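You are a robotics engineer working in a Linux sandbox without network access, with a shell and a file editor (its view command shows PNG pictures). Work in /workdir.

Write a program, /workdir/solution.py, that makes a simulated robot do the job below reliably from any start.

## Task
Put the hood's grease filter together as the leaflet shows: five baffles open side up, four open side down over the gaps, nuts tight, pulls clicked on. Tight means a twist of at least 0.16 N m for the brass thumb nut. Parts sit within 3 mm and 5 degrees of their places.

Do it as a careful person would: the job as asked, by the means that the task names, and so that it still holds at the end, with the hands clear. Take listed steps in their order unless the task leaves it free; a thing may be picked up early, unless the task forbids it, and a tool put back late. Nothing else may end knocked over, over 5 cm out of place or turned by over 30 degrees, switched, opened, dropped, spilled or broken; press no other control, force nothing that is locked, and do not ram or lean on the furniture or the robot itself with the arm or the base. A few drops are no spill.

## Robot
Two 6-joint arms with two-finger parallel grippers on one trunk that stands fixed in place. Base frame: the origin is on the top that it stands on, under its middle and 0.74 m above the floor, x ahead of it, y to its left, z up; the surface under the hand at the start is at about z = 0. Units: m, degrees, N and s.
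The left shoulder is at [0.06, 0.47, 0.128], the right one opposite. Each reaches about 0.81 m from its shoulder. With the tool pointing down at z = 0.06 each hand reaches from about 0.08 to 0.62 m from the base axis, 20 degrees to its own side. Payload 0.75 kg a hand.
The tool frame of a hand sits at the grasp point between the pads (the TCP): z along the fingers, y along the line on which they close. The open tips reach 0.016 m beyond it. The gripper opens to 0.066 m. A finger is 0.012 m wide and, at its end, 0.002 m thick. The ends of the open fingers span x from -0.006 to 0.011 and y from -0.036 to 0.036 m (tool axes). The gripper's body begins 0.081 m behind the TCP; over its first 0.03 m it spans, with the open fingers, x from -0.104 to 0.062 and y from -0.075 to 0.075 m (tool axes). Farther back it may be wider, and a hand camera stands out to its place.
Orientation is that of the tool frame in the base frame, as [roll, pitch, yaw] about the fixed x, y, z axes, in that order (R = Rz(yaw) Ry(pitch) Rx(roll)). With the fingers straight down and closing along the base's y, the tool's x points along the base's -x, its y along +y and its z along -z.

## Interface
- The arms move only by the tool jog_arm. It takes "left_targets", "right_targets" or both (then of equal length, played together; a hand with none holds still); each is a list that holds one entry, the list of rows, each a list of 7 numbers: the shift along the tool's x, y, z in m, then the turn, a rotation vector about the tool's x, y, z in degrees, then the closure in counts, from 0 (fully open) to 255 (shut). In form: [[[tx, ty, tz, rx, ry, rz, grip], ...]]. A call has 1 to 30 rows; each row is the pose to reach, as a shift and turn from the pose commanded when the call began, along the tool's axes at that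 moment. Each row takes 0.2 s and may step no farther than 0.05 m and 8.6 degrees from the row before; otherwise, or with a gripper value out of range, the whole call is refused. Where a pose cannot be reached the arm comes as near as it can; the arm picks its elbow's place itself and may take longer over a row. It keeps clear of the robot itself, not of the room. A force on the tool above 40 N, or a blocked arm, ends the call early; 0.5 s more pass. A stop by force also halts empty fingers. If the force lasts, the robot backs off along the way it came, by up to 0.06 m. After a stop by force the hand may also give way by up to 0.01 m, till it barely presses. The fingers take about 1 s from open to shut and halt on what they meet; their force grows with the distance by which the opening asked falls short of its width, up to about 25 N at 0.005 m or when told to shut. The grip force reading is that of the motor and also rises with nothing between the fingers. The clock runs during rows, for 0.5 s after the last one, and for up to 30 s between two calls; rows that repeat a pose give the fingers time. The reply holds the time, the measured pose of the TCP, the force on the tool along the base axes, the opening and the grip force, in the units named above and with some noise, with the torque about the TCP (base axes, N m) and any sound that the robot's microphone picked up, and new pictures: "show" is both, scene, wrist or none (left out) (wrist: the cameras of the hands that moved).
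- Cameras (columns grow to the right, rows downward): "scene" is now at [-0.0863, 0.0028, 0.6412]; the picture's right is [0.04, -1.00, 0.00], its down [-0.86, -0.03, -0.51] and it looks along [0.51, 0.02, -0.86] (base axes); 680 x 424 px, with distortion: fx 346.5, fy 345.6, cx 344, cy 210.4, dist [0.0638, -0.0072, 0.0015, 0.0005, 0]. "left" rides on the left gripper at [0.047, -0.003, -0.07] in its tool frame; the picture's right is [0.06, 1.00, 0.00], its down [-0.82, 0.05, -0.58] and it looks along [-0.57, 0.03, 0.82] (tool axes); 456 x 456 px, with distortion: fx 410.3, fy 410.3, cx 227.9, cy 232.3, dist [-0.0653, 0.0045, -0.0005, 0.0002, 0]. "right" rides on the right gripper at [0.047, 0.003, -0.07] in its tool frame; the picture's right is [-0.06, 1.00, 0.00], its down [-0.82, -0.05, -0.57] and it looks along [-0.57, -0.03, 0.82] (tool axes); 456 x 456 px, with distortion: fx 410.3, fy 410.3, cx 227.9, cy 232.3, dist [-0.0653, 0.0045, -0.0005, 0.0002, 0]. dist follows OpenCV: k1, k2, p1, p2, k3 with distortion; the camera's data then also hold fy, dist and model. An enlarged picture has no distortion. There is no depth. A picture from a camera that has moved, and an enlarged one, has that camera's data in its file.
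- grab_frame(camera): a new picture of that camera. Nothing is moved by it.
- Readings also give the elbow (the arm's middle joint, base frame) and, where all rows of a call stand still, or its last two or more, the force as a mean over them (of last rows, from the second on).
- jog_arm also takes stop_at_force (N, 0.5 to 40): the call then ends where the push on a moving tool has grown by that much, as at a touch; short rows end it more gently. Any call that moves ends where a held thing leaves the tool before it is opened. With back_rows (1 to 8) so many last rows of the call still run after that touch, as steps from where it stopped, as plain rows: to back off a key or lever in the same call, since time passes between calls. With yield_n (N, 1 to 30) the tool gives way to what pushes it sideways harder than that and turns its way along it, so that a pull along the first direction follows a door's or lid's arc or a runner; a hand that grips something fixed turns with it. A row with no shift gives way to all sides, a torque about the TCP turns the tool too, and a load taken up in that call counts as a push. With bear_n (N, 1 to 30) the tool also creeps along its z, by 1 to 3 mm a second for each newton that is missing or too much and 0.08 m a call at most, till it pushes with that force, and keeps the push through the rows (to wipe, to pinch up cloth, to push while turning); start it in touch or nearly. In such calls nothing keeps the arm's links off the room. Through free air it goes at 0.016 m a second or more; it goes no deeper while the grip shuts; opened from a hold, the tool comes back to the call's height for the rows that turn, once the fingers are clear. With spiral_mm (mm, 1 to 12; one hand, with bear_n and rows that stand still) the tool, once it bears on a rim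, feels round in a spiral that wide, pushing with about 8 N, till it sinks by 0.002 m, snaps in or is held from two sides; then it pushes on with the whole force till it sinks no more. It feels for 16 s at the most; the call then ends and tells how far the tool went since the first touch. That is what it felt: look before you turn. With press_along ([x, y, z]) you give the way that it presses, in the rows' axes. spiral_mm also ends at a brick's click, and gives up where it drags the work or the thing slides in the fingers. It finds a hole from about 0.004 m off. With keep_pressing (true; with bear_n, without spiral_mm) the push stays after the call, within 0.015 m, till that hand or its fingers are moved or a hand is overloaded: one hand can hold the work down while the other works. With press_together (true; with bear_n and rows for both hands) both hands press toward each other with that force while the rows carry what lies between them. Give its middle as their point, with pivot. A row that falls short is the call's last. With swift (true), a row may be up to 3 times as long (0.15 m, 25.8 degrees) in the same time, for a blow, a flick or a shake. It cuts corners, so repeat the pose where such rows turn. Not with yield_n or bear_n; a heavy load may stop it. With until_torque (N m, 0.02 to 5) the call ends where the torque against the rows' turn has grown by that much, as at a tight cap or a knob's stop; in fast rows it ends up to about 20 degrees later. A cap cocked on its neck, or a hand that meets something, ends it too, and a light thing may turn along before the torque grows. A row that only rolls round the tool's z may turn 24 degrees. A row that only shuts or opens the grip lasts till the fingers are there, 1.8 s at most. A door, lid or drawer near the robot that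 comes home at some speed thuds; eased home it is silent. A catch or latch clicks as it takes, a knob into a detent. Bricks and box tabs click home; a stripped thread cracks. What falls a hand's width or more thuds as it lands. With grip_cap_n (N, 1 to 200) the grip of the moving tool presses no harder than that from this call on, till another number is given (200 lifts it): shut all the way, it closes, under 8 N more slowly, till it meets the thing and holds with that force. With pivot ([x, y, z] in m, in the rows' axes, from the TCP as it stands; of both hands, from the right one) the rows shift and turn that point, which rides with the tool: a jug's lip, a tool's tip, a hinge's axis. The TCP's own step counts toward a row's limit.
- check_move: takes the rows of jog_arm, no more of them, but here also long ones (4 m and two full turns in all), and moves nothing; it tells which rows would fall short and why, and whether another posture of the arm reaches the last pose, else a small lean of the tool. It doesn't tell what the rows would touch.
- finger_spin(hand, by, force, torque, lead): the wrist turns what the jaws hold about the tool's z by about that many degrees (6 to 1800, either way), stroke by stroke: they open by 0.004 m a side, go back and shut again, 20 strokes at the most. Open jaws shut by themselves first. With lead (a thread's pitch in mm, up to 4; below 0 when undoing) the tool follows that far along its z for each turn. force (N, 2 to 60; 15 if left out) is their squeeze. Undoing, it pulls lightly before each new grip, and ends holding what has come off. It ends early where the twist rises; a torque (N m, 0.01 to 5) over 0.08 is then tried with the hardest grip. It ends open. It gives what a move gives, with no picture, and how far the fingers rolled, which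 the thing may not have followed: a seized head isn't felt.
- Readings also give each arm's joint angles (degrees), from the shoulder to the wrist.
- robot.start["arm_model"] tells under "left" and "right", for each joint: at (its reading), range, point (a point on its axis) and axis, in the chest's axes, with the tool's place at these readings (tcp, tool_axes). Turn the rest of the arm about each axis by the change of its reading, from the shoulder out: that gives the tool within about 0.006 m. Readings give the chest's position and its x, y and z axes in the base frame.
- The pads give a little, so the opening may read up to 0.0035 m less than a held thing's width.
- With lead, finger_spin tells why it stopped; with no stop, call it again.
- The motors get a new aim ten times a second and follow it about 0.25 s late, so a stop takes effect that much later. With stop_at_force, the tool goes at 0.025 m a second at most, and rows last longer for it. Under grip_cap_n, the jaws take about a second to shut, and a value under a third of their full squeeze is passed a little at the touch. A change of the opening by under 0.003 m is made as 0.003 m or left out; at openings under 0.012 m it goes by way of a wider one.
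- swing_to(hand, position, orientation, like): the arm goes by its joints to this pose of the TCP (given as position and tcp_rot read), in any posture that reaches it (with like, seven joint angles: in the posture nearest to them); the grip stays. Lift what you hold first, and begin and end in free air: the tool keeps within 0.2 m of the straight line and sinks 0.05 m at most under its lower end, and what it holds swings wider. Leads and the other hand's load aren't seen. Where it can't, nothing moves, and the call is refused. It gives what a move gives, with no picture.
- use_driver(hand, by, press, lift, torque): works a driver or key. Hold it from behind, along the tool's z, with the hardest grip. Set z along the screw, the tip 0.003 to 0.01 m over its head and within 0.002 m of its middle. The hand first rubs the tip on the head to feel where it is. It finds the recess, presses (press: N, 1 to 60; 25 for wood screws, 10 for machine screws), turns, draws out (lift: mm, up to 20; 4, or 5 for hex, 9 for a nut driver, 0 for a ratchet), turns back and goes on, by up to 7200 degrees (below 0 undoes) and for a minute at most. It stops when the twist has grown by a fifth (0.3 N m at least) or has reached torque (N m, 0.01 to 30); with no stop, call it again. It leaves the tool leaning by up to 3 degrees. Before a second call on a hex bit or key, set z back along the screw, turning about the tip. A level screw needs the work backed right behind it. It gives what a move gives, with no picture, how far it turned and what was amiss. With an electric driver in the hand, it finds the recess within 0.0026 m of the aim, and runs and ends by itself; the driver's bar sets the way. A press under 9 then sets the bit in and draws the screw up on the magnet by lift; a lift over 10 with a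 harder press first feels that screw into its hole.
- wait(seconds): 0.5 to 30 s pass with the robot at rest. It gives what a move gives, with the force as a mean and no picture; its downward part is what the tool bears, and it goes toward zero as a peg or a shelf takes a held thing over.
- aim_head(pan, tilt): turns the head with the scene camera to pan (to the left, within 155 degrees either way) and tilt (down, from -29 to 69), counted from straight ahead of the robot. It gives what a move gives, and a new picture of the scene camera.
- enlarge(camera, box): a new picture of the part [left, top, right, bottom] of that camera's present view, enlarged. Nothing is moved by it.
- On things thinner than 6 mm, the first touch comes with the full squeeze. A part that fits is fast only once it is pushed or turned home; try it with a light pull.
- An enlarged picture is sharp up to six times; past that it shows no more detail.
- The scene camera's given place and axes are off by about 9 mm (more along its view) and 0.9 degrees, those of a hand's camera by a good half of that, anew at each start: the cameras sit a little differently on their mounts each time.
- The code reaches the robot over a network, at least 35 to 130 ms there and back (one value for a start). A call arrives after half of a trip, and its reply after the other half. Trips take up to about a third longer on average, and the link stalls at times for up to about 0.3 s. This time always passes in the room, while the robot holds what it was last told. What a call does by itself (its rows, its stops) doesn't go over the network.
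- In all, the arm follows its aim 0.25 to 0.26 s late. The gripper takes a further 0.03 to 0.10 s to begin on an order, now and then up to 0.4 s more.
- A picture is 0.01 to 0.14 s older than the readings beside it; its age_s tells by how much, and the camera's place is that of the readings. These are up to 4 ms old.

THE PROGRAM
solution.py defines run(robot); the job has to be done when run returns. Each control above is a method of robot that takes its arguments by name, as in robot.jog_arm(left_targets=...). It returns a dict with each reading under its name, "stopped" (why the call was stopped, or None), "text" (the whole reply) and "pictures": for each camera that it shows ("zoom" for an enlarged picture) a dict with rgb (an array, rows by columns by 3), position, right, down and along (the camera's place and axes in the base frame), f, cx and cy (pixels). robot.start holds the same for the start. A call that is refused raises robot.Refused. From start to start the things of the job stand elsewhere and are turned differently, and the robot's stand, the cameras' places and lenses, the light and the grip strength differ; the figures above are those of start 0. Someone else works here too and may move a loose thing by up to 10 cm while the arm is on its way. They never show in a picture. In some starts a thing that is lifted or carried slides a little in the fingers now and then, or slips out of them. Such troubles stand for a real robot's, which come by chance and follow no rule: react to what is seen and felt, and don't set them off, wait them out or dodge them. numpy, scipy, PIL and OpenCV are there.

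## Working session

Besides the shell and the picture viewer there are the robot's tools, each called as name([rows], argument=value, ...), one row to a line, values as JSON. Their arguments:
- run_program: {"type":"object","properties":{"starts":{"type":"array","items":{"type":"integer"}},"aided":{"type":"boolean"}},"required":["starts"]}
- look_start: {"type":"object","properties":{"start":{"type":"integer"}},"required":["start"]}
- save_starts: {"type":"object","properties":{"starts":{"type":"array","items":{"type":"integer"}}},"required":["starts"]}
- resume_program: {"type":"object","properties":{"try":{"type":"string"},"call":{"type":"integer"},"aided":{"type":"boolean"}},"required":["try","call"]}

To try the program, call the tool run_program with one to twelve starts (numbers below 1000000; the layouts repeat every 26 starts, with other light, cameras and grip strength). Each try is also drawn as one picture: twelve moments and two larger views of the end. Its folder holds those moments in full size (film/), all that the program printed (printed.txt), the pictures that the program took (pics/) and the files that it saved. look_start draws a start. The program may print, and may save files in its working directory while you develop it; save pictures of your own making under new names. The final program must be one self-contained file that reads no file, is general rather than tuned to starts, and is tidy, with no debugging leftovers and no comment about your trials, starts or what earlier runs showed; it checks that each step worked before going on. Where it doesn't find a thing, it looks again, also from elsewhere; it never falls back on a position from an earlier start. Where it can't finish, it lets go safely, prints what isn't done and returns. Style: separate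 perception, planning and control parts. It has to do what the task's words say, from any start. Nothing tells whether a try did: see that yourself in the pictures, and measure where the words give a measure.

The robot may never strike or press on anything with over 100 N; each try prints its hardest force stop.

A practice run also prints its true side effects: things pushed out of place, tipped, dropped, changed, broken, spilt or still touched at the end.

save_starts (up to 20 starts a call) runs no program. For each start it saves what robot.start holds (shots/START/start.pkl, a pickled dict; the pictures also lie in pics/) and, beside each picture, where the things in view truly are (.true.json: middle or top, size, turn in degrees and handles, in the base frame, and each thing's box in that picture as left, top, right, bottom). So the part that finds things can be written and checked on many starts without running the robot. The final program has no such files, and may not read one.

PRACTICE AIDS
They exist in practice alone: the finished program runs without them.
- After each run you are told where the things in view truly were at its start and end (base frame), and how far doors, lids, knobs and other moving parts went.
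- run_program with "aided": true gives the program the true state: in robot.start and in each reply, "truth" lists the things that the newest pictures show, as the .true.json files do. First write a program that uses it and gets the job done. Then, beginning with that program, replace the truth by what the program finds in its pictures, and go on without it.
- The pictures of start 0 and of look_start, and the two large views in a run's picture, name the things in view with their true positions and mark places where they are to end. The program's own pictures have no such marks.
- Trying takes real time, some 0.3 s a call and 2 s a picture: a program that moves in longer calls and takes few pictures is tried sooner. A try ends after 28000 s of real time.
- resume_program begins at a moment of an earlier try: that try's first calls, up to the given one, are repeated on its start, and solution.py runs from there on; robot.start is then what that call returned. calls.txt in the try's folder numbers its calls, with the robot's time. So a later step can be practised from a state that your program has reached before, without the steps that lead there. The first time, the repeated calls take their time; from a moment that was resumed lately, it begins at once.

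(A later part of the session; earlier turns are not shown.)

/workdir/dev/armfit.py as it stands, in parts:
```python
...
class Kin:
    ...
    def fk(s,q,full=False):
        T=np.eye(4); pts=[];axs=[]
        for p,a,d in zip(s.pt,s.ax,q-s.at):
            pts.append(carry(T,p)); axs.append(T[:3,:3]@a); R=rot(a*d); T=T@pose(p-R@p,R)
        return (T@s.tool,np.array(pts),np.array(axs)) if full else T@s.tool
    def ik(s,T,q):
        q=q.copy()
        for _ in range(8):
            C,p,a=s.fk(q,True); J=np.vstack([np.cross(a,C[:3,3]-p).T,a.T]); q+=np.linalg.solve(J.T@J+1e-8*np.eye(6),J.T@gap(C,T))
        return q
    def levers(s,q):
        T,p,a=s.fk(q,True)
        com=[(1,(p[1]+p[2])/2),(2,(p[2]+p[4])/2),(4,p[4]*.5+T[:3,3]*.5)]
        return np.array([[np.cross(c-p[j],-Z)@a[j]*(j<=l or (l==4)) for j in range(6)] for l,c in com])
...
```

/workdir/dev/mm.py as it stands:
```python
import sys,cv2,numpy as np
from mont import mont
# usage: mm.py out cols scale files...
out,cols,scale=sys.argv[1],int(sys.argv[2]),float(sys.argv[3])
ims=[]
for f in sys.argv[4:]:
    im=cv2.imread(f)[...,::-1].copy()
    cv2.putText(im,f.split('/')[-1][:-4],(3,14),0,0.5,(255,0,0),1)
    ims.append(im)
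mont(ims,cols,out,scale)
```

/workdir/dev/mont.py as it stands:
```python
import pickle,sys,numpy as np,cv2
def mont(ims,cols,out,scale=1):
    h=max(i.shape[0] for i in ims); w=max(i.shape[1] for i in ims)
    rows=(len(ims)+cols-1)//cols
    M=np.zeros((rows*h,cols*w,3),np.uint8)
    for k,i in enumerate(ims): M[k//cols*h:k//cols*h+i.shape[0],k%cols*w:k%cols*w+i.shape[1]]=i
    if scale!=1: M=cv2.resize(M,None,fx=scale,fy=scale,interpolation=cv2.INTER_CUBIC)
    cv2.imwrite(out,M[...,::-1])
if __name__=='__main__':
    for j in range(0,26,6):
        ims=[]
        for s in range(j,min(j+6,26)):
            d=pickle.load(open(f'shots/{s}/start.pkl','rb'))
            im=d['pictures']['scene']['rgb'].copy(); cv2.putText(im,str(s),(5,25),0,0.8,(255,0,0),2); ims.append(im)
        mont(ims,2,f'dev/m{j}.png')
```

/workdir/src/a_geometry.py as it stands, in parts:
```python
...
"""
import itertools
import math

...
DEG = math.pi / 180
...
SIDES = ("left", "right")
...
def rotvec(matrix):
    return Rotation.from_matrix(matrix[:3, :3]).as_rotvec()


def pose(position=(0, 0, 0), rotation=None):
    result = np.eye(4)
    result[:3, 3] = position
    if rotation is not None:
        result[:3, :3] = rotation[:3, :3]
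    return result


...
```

```bash
cd /workdir; cat >> dev/reg.py <<'E'
print()
for side in SIDES:
  A=[];
  for run in ('006_start0','007_start0'):
    log=pickle.load(open(f'runs/{run}/log.pkl','rb'))
    K=Kin(log[0][2],side)
    for n,kw,r in log:
        if 'cmd' not in r or r['cmd'][0]!=side: continue
        q=np.radians(r[side+'_joint angles'])[[0,1,3,4,5,6]]
        qc=K.ik(pose(r['cmd'][1],r['cmd'][2]),q); C,p,a=K.fk(q,True); J=np.vstack([np.cross(a,C[:3,3]-p).T,a.T])
        g=np.array([.8,.9,.9])@K.levers(q)*9.8
        A.append((qc-q,J[:3].T@r[side+'_force'],g,J[3:].T@r[side+'_ft_torque'],np.r_[r[side+'_force'],r[side+'_ft_torque']],r[side+'_position']-r['cmd'][1]))
  E,f,g,t,W,D=[np.array([a[k] for a in A]) for k in range(6)]; E=E/DEG
  ok=np.abs(E).max(1)<3; E,f,g,t,W,D=[a[ok] for a in (E,f,g,t,W,D)]
  for j in range(6):
    M=np.c_[f[:,j],t[:,j],g[:,j]*(j in(1,2,3,4)),np.ones(len(E))]
    c=np.linalg.lstsq(M,E[:,j],rcond=None)[0]; print(j,c,'sd %.2f -> %.2f'%(E[:,j].std(),(M@c-E[:,j]).std()))
  for i in range(80,100): print(W[i],E[i],D[i]*1000)
E
python3 dev/reg.py | tail -54; python3 - <<'E'
import pickle
log=pickle.load(open('/workdir/runs/007_start0/log.pkl','rb'))
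print(log[3][0],log[3][2]['text']); print([k for k in log[3][2]])
E
```

```text
5 [-3.345  0.509  0.037] E sd 0.23 res mad 0.213 t sd 0.02 [-0.0, -0.0]

0 [-0.165 -0.476  0.    -0.023] sd 0.18 -> 0.18
1 [ 0.043  0.859 -0.088 -0.196] sd 0.58 -> 0.52
2 [-0.254 -0.067 -0.241  0.395] sd 0.56 -> 0.44
3 [-0.171 -2.858 -0.277  0.027] sd 0.21 -> 0.15
4 [-0.079 -1.301 -0.377  0.025] sd 0.34 -> 0.26
5 [-128.811    0.27     0.      -0.043] sd 0.23 -> 0.22
[-3.2   0.4  -1.   -0.04  0.13  0.03] [-0.007 -0.09  -0.84  -0.291 -0.424  0.158] [-5.805 -0.412 -4.281]
[-4.2   0.8  -1.2  -0.08  0.13  0.02] [ 0.073  0.01  -0.84   0.109 -0.324 -0.342] [-5.51   0.969 -3.765]
[-3.1  -0.3  -1.1  -0.06  0.16  0.02] [-0.047  0.11  -0.94  -0.091 -0.224 -0.242] [-5.615  0.042 -4.151]
[-2.6   0.   -0.6  -0.05  0.15 -0.01] [ 0.033  0.11  -0.94  -0.291 -0.224  0.058] [-6.019 -0.491 -4.339]
[ 3.1  -1.4   0.7   0.   -0.14  0.02] [ 0.413 -0.49   0.06   0.209  0.076  0.558] [ 0.828  1.527 -1.153]
[-2.7   0.3  -0.3  -0.03  0.16  0.  ] [-0.287  0.01  -0.94  -0.091 -0.324 -0.442] [-6.6 -0.7 -4.4]
[-4.   -0.5  -1.9  -0.03  0.18  0.02] [-0.187  0.01  -0.94  -0.091 -0.324 -0.442] [-6.1 -0.5 -4.3]
[-4.2   0.5  -0.8  -0.03  0.15  0.03] [-0.187  0.01  -0.84  -0.091 -0.324 -0.442] [-5.7 -0.4 -4.2]
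[ 1.9  -1.   -0.6   0.01 -0.17  0.03] [ 0.013 -0.49  -0.34   0.109  0.176  0.358] [-1.192  0.438 -3.403]
[ 3.5  -0.2  -0.4   0.05 -0.15  0.  ] [ 0.213 -0.69   0.16   0.209  0.076 -0.042] [ 0.916  1.355 -1.313]
[ 4.3   0.3   0.6   0.04 -0.21 -0.02] [ 0.013 -0.59   0.06   0.309  0.176  0.158] [ 0.722  1.052 -1.429]
[-3.3   2.4  -1.5  -0.13 -0.06  0.03] [ 0.069 -0.114 -1.097 -0.165  0.445 -0.096] [-3.8  2.9 -5.9]
[-4.    2.2   0.1   0.08  0.15  0.03] [-0.131 -0.214 -0.797 -0.365 -0.355  0.004] [-5.263  2.159 -5.374]
[ 4.9  -4.2  -0.9  -0.06 -0.15 -0.02] [ 0.169 -1.314  0.003  0.135  0.345  0.104] [ 1.7  0.6 -8.2]
[ 3.7  -3.5  -0.5  -0.07 -0.15 -0.01] [ 0.169 -1.214 -0.197  0.035  0.345  0.004] [ 0.7  1.1 -8.3]
[ 4.5  -4.7  -1.1  -0.07 -0.16 -0.03] [ 0.149 -1.114 -0.297  0.235  0.545  0.104] [ 1.067  0.982 -7.938]
[ 3.6  -3.9   0.2  -0.03 -0.14 -0.02] [ 0.029 -1.214 -0.097  0.235  0.245  0.004] [ 0.234  0.56  -7.876]
[ 5.1  -4.    0.2  -0.03 -0.15 -0.01] [ 0.109 -1.314  0.103  0.035  0.345  0.004] [ 1.1   -0.265 -7.916]
[-0.8   0.7  -1.7  -0.13 -0.09  0.02] [-0.011 -1.014 -0.297 -0.165 -0.155 -0.096] [-2.3    0.972 -7.257]
[-0.7   0.1   0.1   0.08  0.13  0.08] [-0.131 -0.714 -0.597 -0.265 -0.155 -0.296] [-4.2  1.1 -6.8]
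0 [0.061 1.214 0.    0.029] sd 0.16 -> 0.15
1 [ 0.201  0.78  -0.08  -0.332] sd 0.63 -> 0.59
2 [-0.249  0.253 -0.052 -0.31 ] sd 0.44 -> 0.26
3 [-0.135 -2.728 -0.354  0.075] sd 0.23 -> 0.13
4 [ 0.022 -1.999 -0.206 -0.02 ] sd 0.32 -> 0.21
5 [-44.414  -3.057   0.      0.036] sd 0.23 -> 0.21
[ 4.2   0.7   0.3  -0.09 -0.15 -0.01] [ 0.631 -0.649  0.057  0.206  0.237  0.379] [ 1.432 -2.322 -1.657]
[-3.1  -0.1  -1.2   0.07  0.13 -0.01] [-0.069  0.151 -0.943 -0.094 -0.263 -0.021] [-5.9  0.4 -4.1]
[-2.7  -0.3  -0.4   0.05  0.16 -0.04] [-0.069  0.051 -0.843 -0.094 -0.263 -0.021] [-5.2 -0.  -3.9]
[-3.5   0.1  -0.4   0.04  0.12 -0.02] [-0.069  0.051 -0.843 -0.094 -0.263 -0.021] [-5.  -0.  -3.7]
[ 4.2   1.2  -1.5  -0.04 -0.14  0.02] [ 0.131 -0.449 -0.243  0.206  0.137  0.179] [-0.891 -1.136 -3.004]
[ 4.3   0.1   0.4  -0.01 -0.11  0.03] [ 0.131 -0.449 -0.143  0.306  0.037  0.079] [-0.282 -1.553 -2.215]
[ 4.3   0.3   0.3  -0.01 -0.14  0.01] [ 0.031 -0.549 -0.143  0.406  0.237 -0.121] [-0.075 -1.648 -2.632]
[-4.4  -4.   -1.1   0.13 -0.02  0.  ] [ 0.245  0.142 -1.557 -0.266  0.644  0.189] [-2.3 -4.1 -7.3]
[-4.1  -4.6   0.   -0.07  0.11 -0.02] [-0.055 -0.058 -1.157 -0.066 -0.156 -0.311] [-4.129 -3.172 -6.663]
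[ 5.4   6.9  -0.1   0.06 -0.14  0.03] [ 0.245 -1.858 -0.257  0.034  0.344  0.089] [  1.5  -1.9 -17.7]
[ 5.8   5.8  -1.3   0.03 -0.11  0.03] [ 0.245 -1.758 -0.357  0.034  0.344  0.089] [  1.1  -2.3 -16.9]
[ 5.9   6.   -0.6   0.05 -0.08 -0.01] [ 0.225 -1.858 -0.357  0.234  0.544  0.089] [  2.237  -2.04  -17.274]
[ 5.2   6.5  -0.4   0.06 -0.13  0.05] [ 0.105 -1.758 -0.357  0.334  0.544  0.189] [  1.674  -1.574 -16.85 ]
[ 3.3   4.5  -1.6   0.09 -0.13 -0.01] [ 0.185 -1.958 -0.157  0.134  0.144  0.389] [  1.011  -1.702 -17.729]
[ 1.    0.2  -1.8   0.09 -0.05 -0.03] [ 0.065 -1.658 -0.457 -0.166 -0.156  0.089] [ -2.045  -2.108 -16.412]
[-0.5   0.2  -0.2  -0.06  0.16 -0.02] [-0.055 -1.258 -0.757 -0.066 -0.256 -0.211] [ -3.4  -2.8 -15. ]
[-1.7  -3.   -1.   -0.06  0.14  0.  ] [-0.175 -0.958 -0.757 -0.066 -0.356 -0.111] [ -4.254  -2.279 -12.492]
[-3.   -3.5   0.   -0.05  0.12 -0.03] [-0.195 -0.758 -0.557 -0.266 -0.556 -0.311] [-4.606 -2.044 -9.389]
[-2.   -1.5   0.4  -0.04  0.11 -0.01] [-0.115 -0.458 -0.657 -0.366 -0.156 -0.011] [-3.757 -0.796 -6.79 ]
[-4.9  -4.5  -0.2  -0.06  0.1  -0.01] [-0.235 -0.258 -0.857  0.034 -0.256 -0.211] [-4.607 -2.434 -7.295]
jog_arm time: 5.8
left_position: [0.2498, 0.4506, 0.118]
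left_tcp_rot: [179.7, -0.8, 179.9]
left_force: [3.4, -0.4, 1.9]
left_ft_torque: [0.01, 0.12, -0.02]
left_gripper_width: 0.066
left_grip_force: 0.0
left_joint angles: [6.0, -28.0, 0.0, 138.1, -0.2, 70.8, 5.9]
left_elbow: [-0.028, 0.479, 0.4208]
right_position: [0.3007, -0.5497, 0.2455]
right_tcp_rot: [179.6, -1.0, -179.8]
right_force: [2.6, -1.8, 1.8]
right_ft_torque: [0.09, 0.08, 0.0]
right_gripper_width: 0.066
right_grip_force: 0.1
right_joint angles: [-18.3, -19.2, 0.0, 106.5, 0.1, 93.8, -18.5]
right_elbow: [0.0199, -0.4571, 0.431]
left joints allow a turn about the tool's z of: [180.0, -170.0]
chest position: [-0.0, -0.0001, 0.1281]
chest axes: [[1.0, 0.0, 0.0], [0.0, 1.0, 0.0], [0.0, 0.0, 1.0]]
head pan, tilt: [2.2, 59.4]
['stopped', 'text', 'time', 'left_position', 'left_tcp_rot', 'left_force', 'left_ft_torque', 'left_gripper_width', 'left_grip_force', 'left_joint angles', 'left_elbow', 'right_position', 'right_tcp_rot', 'right_force', 'right_ft_torque', 'right_gripper_width', 'right_grip_force', 'right_joint angles', 'right_elbow', "left joints allow a turn about the tool's z of", 'chest position', 'chest axes', 'head pan, tilt', 'pictures', 'real', 'cmd']
```

```bash
cd /workdir; cat dev/fing3.py; cat solution.py; ls runs/008_start0 runs/008_start0/pics; cat runs/008_start0/printed.txt | head -40
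```

```text
exec(open('/workdir/dev/cad.py').read().split("if __name__")[0])
from mont import mont
Ms=pickle.load(open('dev/mounts.pkl','rb'))
class PShape:
    """finite-difference parametric shape"""
def fingers(g,w=66):
    S=[]
    for s in (1,-1):
        P=[]
        for z,x0,x1,t0 in ((16,g[0],g[1],0.6),(-50,g[2],g[3],g[4])):
            P+=[(x0,s*w/2,z),(x1,s*w/2,z),(x0,s*(w/2+t0),z),(x1+(g[5] if z<0 else 0),s*(w/2+t0),z)]
        S.append(np.array(P))
    return S
# direct corner/line approach: fit inner-face edges only
def edges(g,w=66):
    P=[];T=[]
    for s in (1,-1):
        for a,b,n in (((g[0],0,16),(g[1],0,16),6),((g[0],0,16),(g[2],0,-50),30),((g[1],g[5],16),(g[3],g[4],-50),30)):
            a=np.array(a,float);b=np.array(b,float)
            for p in (a,b): p[1]=s*(w/2+p[1])
            for t in (np.arange(n)+.5)/n: P.append(a+t*(b-a)); T.append(unit(b-a))
    return np.array(P)*MM,np.array(T)
class Lines:
    def __init__(s,P,T): s.points,s.tangents=P,T; s.edge=np.arange(len(P))//6
    def facing(s,e): return np.arange(len(s.points))
    def hides(s,e,p,m=0): return np.zeros(len(p),bool)
data=[(c,View(pickle.load(open(f'shots/{s}/start.pkl','rb'))['pictures'][c])) for s in range(26) for c in ('left','right')]
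g=np.array([1.3,11,-7,24,16,0.5]); xs=[None]*len(data)
for it in range(5):
    L=Lines(*edges(g)); rows=[];H=np.zeros((6,6));b=np.zeros(6);sup=[]
    for i,(c,v) in enumerate(data):
        s=Sight(v,L,lambda x,c=c: inv(Ms[c]@nudge(x)))
        f=Fit([s],spread(3.5,0.4),search=it<2,start=xs[i] if it>=2 else None); xs[i]=f.x; sup.append(f.support)
        if f.support<0.75: continue
        px,n,J=s.linearise(f.x); J=np.einsum('ni,nik->nk',n,J)
        G=np.stack([((v.project(carry(s.place(f.x),edges(g+e*.01)[0][s.chosen]))-px)*n).sum(1)/.01 for e in np.eye(6)],1)
        o,st=v.edge_profiles(px,n,3); m=o[st.argmax(1)]; w=1/(1+m**2)
        A=J.T@(J*w[:,None])+np.diag(spread(3.5,.4)**-2.); B=J.T@(G*w[:,None]); bx=J.T@(w*m)-f.x/spread(3.5,.4)**2
        H+=G.T@(G*w[:,None])-B.T@np.linalg.solve(A,B); b+=G.T@(w*m)-B.T@np.linalg.solve(A,bx)
    g=g+np.linalg.solve(H+np.diag([.01,.01,.01,1,.01,.1]),b); a=np.array(xs)[np.array(sup)>.75]
    print(g.round(2),np.percentile(sup,[5,25,50]).round(2),len(a),(a.mean(0)*1000).round(1),(a.std(0)*1000).round(1))
ims=[]
for i in (0,1,2,3,4,5):
    c,v=data[i]; s=Sight(v,L,lambda x,c=c: inv(Ms[c]@nudge(x))); s.choose(xs[i]); ims.append(draw(v,[s],xs[i])[100:])
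mont(ims,3,'dev/a.png')
print(xs[0]*1000,xs[1]*1000)
import sys; sys.path.insert(0,'/workdir/dev')
from lib0 import *
exec(open('/workdir/src/a_geometry.py').read()); PIXEL_CENTRE=0.5
exec(open('/workdir/src/c_fit.py').read())
exec('class Kin'+open('/workdir/dev/armfit.py').read().split('class Kin')[1].rsplit('\nif __name__',1)[0])
def run(robot):
    rec=Rec(robot); out=[]; K=Kin(robot.start,'left'); M=pickle.load(open('/workdir/dev/mounts.pkl','rb'))['left']
    rec('swing_to',hand='left',position=[0.38,0.12,0.12],orientation=[180,0,180])
    st={'T':pose([0.38,0.12,0.12],DOWN)}
    q0=K.ik(st['T'],np.radians(rec.last['left_joint angles'])[[0,1,3,4,5,6]])
    def play(qs):
        rows=[]
        for q in qs:
            o=offset(inv(st['T'])@K.fk(q)); rows.append([*map(float,o[:3]),*map(float,o[3:]/DEG),0])
        r=rec('jog_arm',left_targets=[rows],show='wrist'); st['T']=K.fk(qs[-1]); st['qc']=qs[-1]
        st['q']=K.ik(View(r['pictures']['left']).reported@inv(M),qs[-1]); return st['q']
    def fr(q):
        t=K.levers(q).T@[.8,.9,.9]*9.8
        return np.array([0,.133*t[1],.113*t[2],.6*t[3],.6*t[4],0])*DEG,np.array([.13,.15+.07*t[1],.40,.17,.25,.15])*DEG
    dirn=np.array([1,-1,1,1,1,1])
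    play([q0-2*DEG*dirn]*2)
    for k in range(26):
        qc=q0+(k*.07-1)*DEG*dirn; q=play([qc]); out.append(('ramp',qc,q))
    rng=np.random.default_rng(0)
    for mode in ('ff','ffslow','dither','dither2'):
        for k in range(10):
            T=moved(K.fk(q0),rng.normal(size=6)*spread(3,.5)); qd=K.ik(T,q0); sag,d=fr(qd); q=st['q']; s=np.tanh((qd-q)/(.08*DEG))
            if mode=='ff': qs=[qd-sag+s*d]
            if mode=='ffslow': qs=[q+(qd-q)*t-sag+s*d*(1 if t else .8) for t in (0,.25,.5,.75,.9,1)]
            if mode=='dither': qs=[qd-sag+s*d*a for a in (1.5,-1.5,1.35,-1.2,1.1,-1,.9,-.8,.6,0)]
            if mode=='dither2': qs=[qd-sag+s*d*a for a in (1,1.2,0,-1.2,-1.1,0,1,.9,0,-.8,-.7,0)]
            q=play(qs); q2=play([qd-sag]) if mode[0]=='f' else q
            out.append((mode,qd,q,q2,s,gap(T,K.fk(q)),gap(T,K.fk(q2))))
    pickle.dump(out,open('fr.pkl','wb'))
    np.set_printoptions(suppress=True,linewidth=200)
    a=np.array([o[2]-q0 for o in out if o[0]=='ramp'])/DEG
    for j in range(6): print(j,np.diff(a[:,j]).round(2))
    for mode in ('ff','ffslow','dither','dither2'):
        O=[o for o in out if o[0]==mode]; e=np.array([o[2]-o[1] for o in O])/DEG; s=np.array([o[4] for o in O])
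        print(mode,'mean',e.mean(0).round(2),'sd',e.std(0).round(2),'over',(e*s).mean(0).round(2),'tcp',(np.sqrt((np.array([o[5] for o in O])**2).mean(0))*[1e3,1e3,1e3,57,57,57]).round(2),'creep',np.std([o[6]-o[5] for o in O],0)[:3].round(5)*1000)
runs/008_start0:
calls.txt
film
film.png
fr.pkl
pics
printed.txt
solution.py

runs/008_start0/pics:
000_left.json
000_left.png
000_right.json
000_right.png
000_scene.json
000_scene.png
002_left.json
002_left.png
003_left.json
003_left.png
004_left.json
004_left.png
005_left.json
005_left.png
006_left.json
006_left.png
008_left.json
008_left.png
009_left.json
009_left.png
010_left.json
010_left.png
011_left.json
011_left.png
012_left.json
012_left.png
013_left.json
013_left.png
014_left.json
014_left.png
016_left.json
016_left.png
017_left.json
017_left.png
018_left.json
018_left.png
019_left.json
019_left.png
020_left.json
020_left.png
021_left.json
021_left.png
022_left.json
022_left.png
024_left.json
024_left.png
025_left.json
025_left.png
026_left.json
026_left.png
027_left.json
027_left.png
028_left.json
028_left.png
029_left.json
029_left.png
030_left.json
030_left.png
032_left.json
032_left.png
033_left.json
033_left.png
034_left.json
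034_left.png
035_left.json
035_left.png
036_left.json
036_left.png
037_left.json
037_left.png
038_left.json
038_left.png
040_left.json
040_left.png
041_left.json
041_left.png
042_left.json
042_left.png
043_left.json
043_left.png
044_left.json
044_left.png
045_left.json
045_left.png
046_left.json
046_left.png
048_left.json
048_left.png
049_left.json
049_left.png
050_left.json
050_left.png
051_left.json
051_left.png
052_left.json
052_left.png
053_left.json
053_left.png
054_left.json
054_left.png
056_left.json
056_left.png
057_left.json
057_left.png
058_left.json
058_left.png
059_left.json
059_left.png
061_left.json
061_left.png
062_left.json
062_left.png
063_left.json
063_left.png
064_left.json
064_left.png
066_left.json
066_left.png
067_left.json
067_left.png
068_left.json
068_left.png
069_left.json
069_left.png
071_left.json
071_left.png
072_left.json
072_left.png
073_left.json
073_left.png
074_left.json
074_left.png
076_left.json
076_left.png
077_left.json
077_left.png
078_left.json
078_left.png
079_left.json
079_left.png
081_left.json
081_left.png
082_left.json
082_left.png
084_left.json
084_left.png
085_left.json
085_left.png
087_left.json
087_left.png
088_left.json
088_left.png
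090_left.json
090_left.png
091_left.json
091_left.png
093_left.json
093_left.png
094_left.json
094_left.png
096_left.json
096_left.png
097_left.json
097_left.png
099_left.json
099_left.png
100_left.json
100_left.png
102_left.json
102_left.png
103_left.json
103_left.png
105_left.json
105_left.png
106_left.json
106_left.png
108_left.json
108_left.png
109_left.json
109_left.png
0 [ 0.07  0.07 -0.02  0.26  0.01 -0.    0.06  0.07  0.08  0.08  0.13  0.06  0.06  0.14  0.05  0.1   0.04 -0.    0.06  0.15  0.09  0.    0.17  0.   -0.  ]
1 [ 0.04 -0.02 -0.02 -0.05  0.02 -0.03 -0.02 -0.09 -0.06 -0.14 -0.16  0.01 -0.02 -0.03 -0.03 -0.24  0.   -0.01 -0.05 -0.08 -0.16 -0.03 -0.02 -0.1  -0.04]
2 [ 0.07  0.03  0.15  0.32 -0.01  0.03  0.09  0.17  0.15  0.21  0.26 -0.04 -0.02  0.05  0.04  0.12 -0.03 -0.02  0.09  0.1   0.16  0.02  0.05  0.06  0.02]
3 [ 0.03  0.    0.01 -0.01  0.5   0.01  0.   -0.01  0.02  0.08  0.04  0.05  0.06  0.08  0.    0.01  0.42  0.01  0.    0.01  0.02  0.05 -0.01  0.48  0.01]
4 [ 0.06  0.    0.02 -0.03  0.19  0.    0.03 -0.02  0.02  0.01 -0.02  0.15  0.23  0.11 -0.    0.02  0.42  0.03 -0.02  0.01  0.05  0.02 -0.02  0.42  0.01]
5 [ 0.16  0.06  0.02  0.21  0.   -0.   -0.    0.07  0.04  0.1   0.16  0.07  0.06  0.11  0.09  0.09  0.04 -0.01  0.02  0.14  0.14  0.01  0.18  0.01 -0.01]
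ff mean [-0.01 -0.12  0.41  0.15 -0.27 -0.1 ] sd [0.12 0.18 0.2  0.16 0.21 0.1 ] over [-0.07 -0.15 -0.14 -0.08 -0.05 -0.02] tcp [1.02 0.86 1.51 0.16 0.27 0.09] creep [0.61 0.58 0.36]
ffslow mean [-0.02 -0.09  0.46  0.14 -0.2  -0.1 ] sd [0.11 0.17 0.22 0.12 0.19 0.12] over [-0.08 -0.13 -0.22 -0.01 -0.02 -0.  ] tcp [1.35 1.12 1.68 0.1  0.27 0.12] creep [0.41 0.55 0.74]
dither mean [ 0.03 -0.09  0.42  0.12 -0.22 -0.06] sd [0.09 0.39 0.21 0.11 0.11 0.1 ] over [-0.09 -0.34 -0.23 -0.01  0.08  0.01] tcp [1.63 0.71 2.66 0.18 0.23 0.15] creep [0. 0. 0.]
dither2 mean [ 0.01 -0.02  0.31  0.1  -0.23 -0.03] sd [0.06 0.09 0.11 0.1  0.1  0.12] over [-0.04 -0.07 -0.03 -0.06 -0.07  0.02] tcp [0.92 0.59 1.52 0.08 0.15 0.15] creep [0. 0. 0.]
```

```bash
cd /workdir; python3 - <<'E'
import pickle,numpy as np
np.set_printoptions(precision=4,suppress=True,linewidth=200)
log=pickle.load(open('/workdir/runs/006_start0/log.pkl','rb'))
for n,kw,r in log[:14]:
    print(n,{k:v for k,v in kw.items() if 'targets' not in k},[k for k in r if k not in('text',)][:4])
    for c,p in (r.get('pictures') or {}).items(): print('    ',c,{k:(v if k!='rgb' else v.shape) for k,v in p.items()})
E
cat runs/004_start1/calls.txt | head -20; cat runs/007_start0/solution.py
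```

```text
start {} ['stopped', 'time', 'left_position', 'left_tcp_rot']
     scene {'position': array([-0.0863,  0.0028,  0.6412]), 'right': array([ 0.0387, -0.9993,  0.    ]), 'down': array([-0.8605, -0.0333, -0.5084]), 'along': array([ 0.508 ,  0.0197, -0.8611]), 'f': 346.5, 'cx': 344.0, 'cy': 210.4, 'fy': 345.6, 'dist': array([ 0.0638, -0.0072,  0.0015,  0.0005,  0.    ]), 'model': 'radial', 'age_s': 0.106, 'rgb': (424, 680, 3)}
     right {'position': array([ 0.2454, -0.1975,  0.3742]), 'right': array([ 0.0567,  0.9983, -0.0105]), 'down': array([ 0.821 , -0.0406,  0.5694]), 'along': array([ 0.5681, -0.0409, -0.822 ]), 'f': 410.3, 'cx': 227.9, 'cy': 232.3, 'fy': 410.3, 'dist': array([-0.0653,  0.0045, -0.0005,  0.0002,  0.    ]), 'model': 'radial', 'age_s': 0.121, 'rgb': (456, 456, 3)}
     left {'position': array([0.2979, 0.0698, 0.2877]), 'right': array([-0.0539,  0.9985,  0.0113]), 'down': array([0.8227, 0.038 , 0.5673]), 'along': array([ 0.566 ,  0.0399, -0.8234]), 'f': 410.3, 'cx': 227.9, 'cy': 232.3, 'fy': 410.3, 'dist': array([-0.0653,  0.0045, -0.0005,  0.0002,  0.    ]), 'model': 'radial', 'age_s': 0.107, 'rgb': (456, 456, 3)}
swing_to {'hand': 'left', 'position': [0.3, 0.55, 0.25], 'orientation': [180, 0, 180]} ['stopped', 'time', 'left_position', 'left_tcp_rot']
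swing_to {'hand': 'right', 'position': [0.3, -0.55, 0.25], 'orientation': [180, 0, 180]} ['stopped', 'time', 'left_position', 'left_tcp_rot']
aim_head {'pan': 6, 'tilt': 50} ['stopped', 'time', 'left_position', 'left_tcp_rot']
     scene {'position': array([-0.0752,  0.0088,  0.6543]), 'right': array([ 0.1032, -0.9947,  0.    ]), 'down': array([-0.7616, -0.079 , -0.6432]), 'along': array([ 0.6398,  0.0664, -0.7657]), 'f': 346.5, 'cx': 344.0, 'cy': 210.4, 'fy': 345.6, 'dist': array([ 0.0638, -0.0072,  0.0015,  0.0005,  0.    ]), 'model': 'radial', 'age_s': 0.115, 'rgb': (424, 680, 3)}
enlarge {'camera': 'scene', 'box': [234, 174, 440, 303]} ['stopped', '3.29 times; it has an f, cx and cy of its own', 'pictures', 'real']
     zoom {'position': array([-0.0752,  0.0088,  0.6543]), 'right': array([ 0.1032, -0.9947,  0.    ]), 'down': array([-0.7615, -0.079 , -0.6433]), 'along': array([ 0.6398,  0.0664, -0.7656]), 'f': 1138.8, 'cx': 362.8, 'cy': 119.9, 'age_s': 0.129, 'rgb': (423, 680, 3)}
enlarge {'camera': 'scene', 'box': [252, 167, 366, 238]} ['stopped', '5.95 times; it has an f, cx and cy of its own', 'pictures', 'real']
     zoom {'position': array([-0.0752,  0.0088,  0.6543]), 'right': array([ 0.1032, -0.9947,  0.    ]), 'down': array([-0.7615, -0.079 , -0.6433]), 'along': array([ 0.6399,  0.0664, -0.7656]), 'f': 2061.2, 'cx': 546.9, 'cy': 258.7, 'age_s': 0.122, 'rgb': (423, 680, 3)}
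enlarge {'camera': 'scene', 'box': [318, 172, 431, 243]} ['stopped', '5.96 times; it has an f, cx and cy of its own', 'pictures', 'real']
     zoom {'position': array([-0.0752,  0.0088,  0.6543]), 'right': array([ 0.1032, -0.9947,  0.    ]), 'down': array([-0.7615, -0.079 , -0.6433]), 'along': array([ 0.6399,  0.0664, -0.7656]), 'f': 2063.6, 'cx': 159.5, 'cy': 229.2, 'age_s': 0.115, 'rgb': (423, 680, 3)}
enlarge {'camera': 'scene', 'box': [236, 239, 349, 310]} ['stopped', '5.98 times; it has an f, cx and cy of its own', 'pictures', 'real']
     zoom {'position': array([-0.0752,  0.0088,  0.6543]), 'right': array([ 0.1032, -0.9947,  0.    ]), 'down': array([-0.7615, -0.079 , -0.6433]), 'along': array([ 0.6399,  0.0664, -0.7656]), 'f': 2072.8, 'cx': 646.1, 'cy': -170.4, 'age_s': 0.119, 'rgb': (423, 680, 3)}
enlarge {'camera': 'scene', 'box': [314, 247, 427, 317]} ['stopped', '6.04 times; it has an f, cx and cy of its own', 'pictures', 'real']
     zoom {'position': array([-0.0752,  0.0088,  0.6543]), 'right': array([ 0.1032, -0.9947,  0.    ]), 'down': array([-0.7615, -0.079 , -0.6433]), 'along': array([ 0.6399,  0.0664, -0.7656]), 'f': 2093.9, 'cx': 181.0, 'cy': -219.3, 'age_s': 0.112, 'rgb': (423, 680, 3)}
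enlarge {'camera': 'scene', 'box': [236, 199, 349, 270]} ['stopped', '5.96 times; it has an f, cx and cy of its own', 'pictures', 'real']
     zoom {'position': array([-0.0752,  0.0088,  0.6543]), 'right': array([ 0.1032, -0.9947,  0.    ]), 'down': array([-0.7615, -0.079 , -0.6433]), 'along': array([ 0.6399,  0.0664, -0.7656]), 'f': 2065.8, 'cx': 645.3, 'cy': 68.1, 'age_s': 0.115, 'rgb': (423, 680, 3)}
enlarge {'camera': 'scene', 'box': [325, 207, 438, 278]} ['stopped', '5.97 times; it has an f, cx and cy of its own', 'pictures', 'real']
     zoom {'position': array([-0.0752,  0.0088,  0.6543]), 'right': array([ 0.1032, -0.9947,  0.    ]), 'down': array([-0.7615, -0.079 , -0.6433]), 'along': array([ 0.6399,  0.0664, -0.7656]), 'f': 2068.1, 'cx': 117.5, 'cy': 20.3, 'age_s': 0.099, 'rgb': (423, 680, 3)}
enlarge {'camera': 'scene', 'box': [446, 199, 559, 270]} ['stopped', '6.00 times; it has an f, cx and cy of its own', 'pictures', 'real']
     zoom {'position': array([-0.0752,  0.0088,  0.6543]), 'right': array([ 0.1032, -0.9947,  0.    ]), 'down': array([-0.7615, -0.079 , -0.6433]), 'along': array([ 0.6399,  0.0664, -0.7656]), 'f': 2077.5, 'cx': -593.2, 'cy': 68.1, 'age_s': 0.102, 'rgb': (423, 680, 3)}
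enlarge {'camera': 'scene', 'box': [353, 334, 466, 405]} ['stopped', '6.11 times; it has an f, cx and cy of its own', 'pictures', 'real']
     zoom {'position': array([-0.0752,  0.0088,  0.6543]), 'right': array([ 0.1032, -0.9947,  0.    ]), 'down': array([-0.7615, -0.079 , -0.6433]), 'along': array([ 0.6399,  0.0664, -0.7656]), 'f': 2117.9, 'cx': -53.6, 'cy': -744.2, 'age_s': 0.106, 'rgb': (423, 680, 3)}
enlarge {'camera': 'scene', 'box': [183, 165, 296, 235]} ['stopped', '6.04 times; it has an f, cx and cy of its own', 'pictures', 'real']
     zoom {'position': array([-0.0752,  0.0088,  0.6543]), 'right': array([ 0.1032, -0.9947,  0.    ]), 'down': array([-0.7615, -0.079 , -0.6433]), 'along': array([ 0.6399,  0.0664, -0.7656]), 'f': 2094.0, 'cx': 965.4, 'cy': 274.8, 'age_s': 0.109, 'rgb': (423, 680, 3)}
1 1.1 s aim_head
2 1.3 s enlarge
3 1.4 s enlarge
4 1.5 s enlarge
5 1.6 s enlarge
6 1.7 s enlarge
7 1.8 s enlarge
8 1.9 s enlarge
9 2.0 s enlarge
import sys; sys.path.insert(0,'/workdir/dev')
from lib0 import *
exec(open('/workdir/src/a_geometry.py').read()); PIXEL_CENTRE=0.5
exec(open('/workdir/src/c_fit.py').read())
exec('class Kin'+open('/workdir/dev/armfit.py').read().split('class Kin')[1].rsplit('\nif __name__',1)[0])
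def run(robot):
    rec=Rec(robot); L=Arm(rec,'left'); R=Arm(rec,'right'); out=[]
    rec('swing_to',hand='left',position=[0.3,0.55,0.25],orientation=[180,0,180]); L.p=np.array([0.3,0.55,0.25]); L.R=DOWN
    rec('swing_to',hand='right',position=[0.3,-0.55,0.25],orientation=[180,0,180]); R.p=np.array([0.3,-0.55,0.25]); R.R=DOWN
    for A,sg in ((L,1),(R,-1)):
        K=Kin(robot.start,A.side)
        for P in ([0.25,0.45,0.12],[0.33,0.25,0.12],[0.38,0.1,0.12],[0.39,0.0,0.12])[::1 if sg>0 else 2]:
            P=np.array(P)*[1,sg,1]; A.go(P,DOWN)
            q0=K.ik(pose(P,DOWN),np.radians(A.q())[[0,1,3,4,5,6]])
            for k,d in enumerate([-2,0,0,.2,.4,.6,.3,0,-.3,-.6,-.9,-1.2,2,0,0,0,.5,1.0,1.5]):
                qc=q0+d*DEG*np.array([.4,-1,1,1,1,1]); T=K.fk(qc)
                r=A.go(T[:3,3],T[:3,:3],show='wrist'); v=View(r['pictures'][A.side])
                out.append((A.side,P,d,qc,v.reported,r[A.side+'_force'],r[A.side+'_ft_torque'],r['time'],A.q()))
        A.go([0.3,sg*0.3,0.25],DOWN); A.go([0.3,sg*0.55,0.25],DOWN)
    for g in (0,60,100,128,160,200,230,255):
        r=L.go(g=g,show='wrist'); print(g,r['left_gripper_width'],r['left_grip_force'],r['time'])
    pickle.dump(out,open('fr.pkl','wb'))
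    L.go([0.2,0.2,0.2],Rz(45)@DOWN,g=128)
    p=rec('aim_head',pan=30,tilt=45)['pictures']['scene']
    def zoom(P,k):
        u,v=proj(p,P); w,h=340/k,212/k
        rec('enlarge',camera='scene',box=[int(u-w),int(v-h),int(u+w),int(v+h)])
    for yaw in (35,-55):
        L.go(R=Rz(yaw)@DOWN); L.go(R=Rz(35)@rv([0,-45,0])@Rz(yaw-35)@DOWN); zoom([0.15,0.165,0.25],2); zoom([0.19,0.195,0.21],5); L.go(R=Rz(yaw)@DOWN)
    rec.save()
```

```bash
cd /workdir; python3 dev/mm.py dev/a.png 2 1 $(ls runs/007_start0/pics/*zoom.png | tail -4); ls runs/007_start0/pics/*zoom.png
```

```text
runs/007_start0/pics/160_zoom.png
runs/007_start0/pics/161_zoom.png
runs/007_start0/pics/166_zoom.png
runs/007_start0/pics/167_zoom.png
```

View /workdir/dev/a.png

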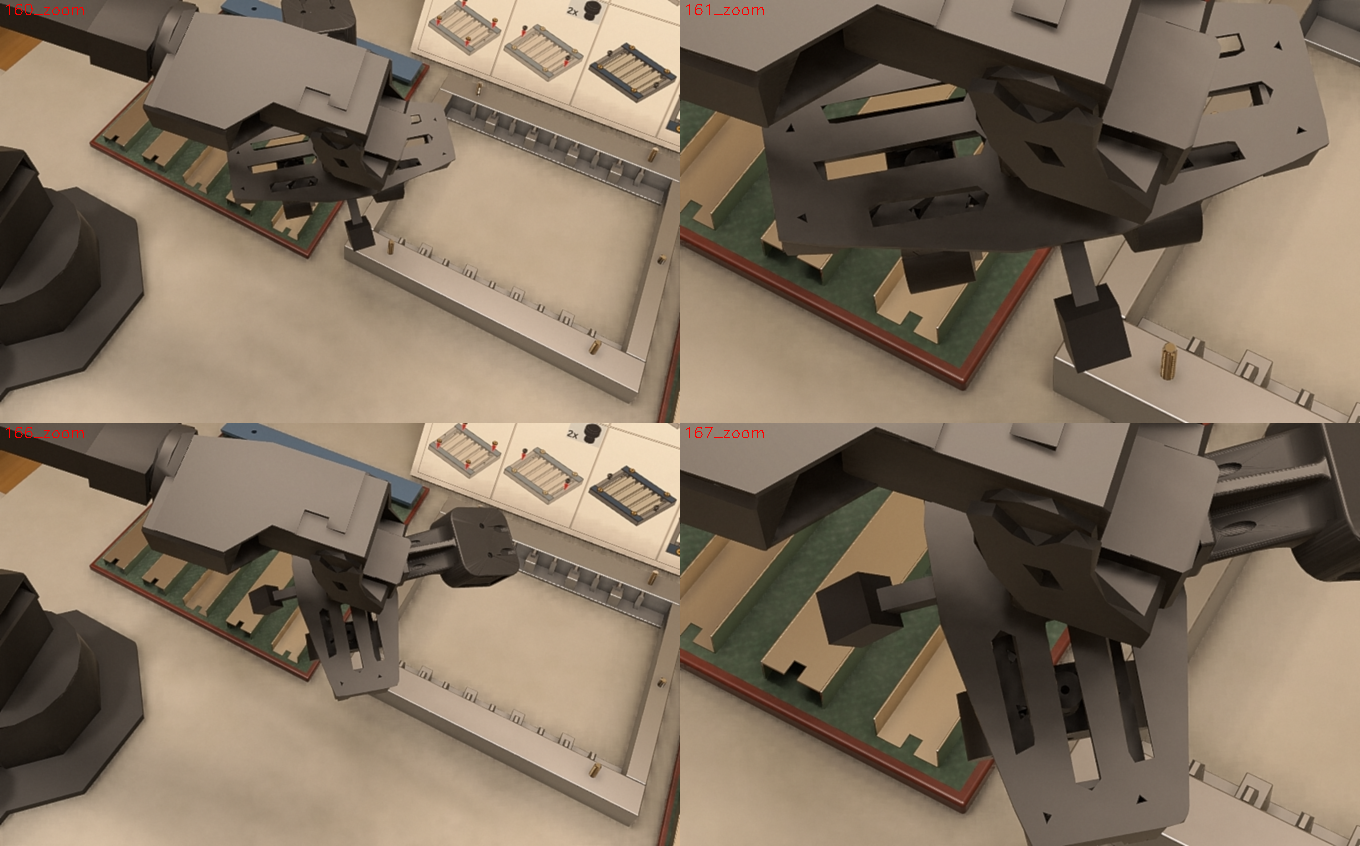

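```bash
cd /workdir; python3 - <<'E'
s=open('src/a_geometry.py').read()
s=s.replace("    return Rotation.from_matrix(matrix[:3, :3]).as_rotvec()","    return cv2.Rodrigues(np.ascontiguousarray(matrix[:3, :3]))[0].ravel()")
s=s.replace("import itertools\n","import functools\nimport itertools\n")
open('src/a_geometry.py','w').write(s)
E
python3 - <<'E'
import cv2,numpy as np
for a in (1e-4,1e-5,1e-6,1e-7,3.14159):
    R=cv2.Rodrigues(np.array([a,0,0.]))[0]; print(a,cv2.Rodrigues(R)[0].ravel())
E
```

```text
0.0001 [9.99999997e-05 0.00000000e+00 0.00000000e+00]
1e-05 [0. 0. 0.]
1e-06 [0. 0. 0.]
1e-07 [0. 0. 0.]
3.14159 [3.14159000e+00 4.16822774e-06 4.16822774e-06]
```

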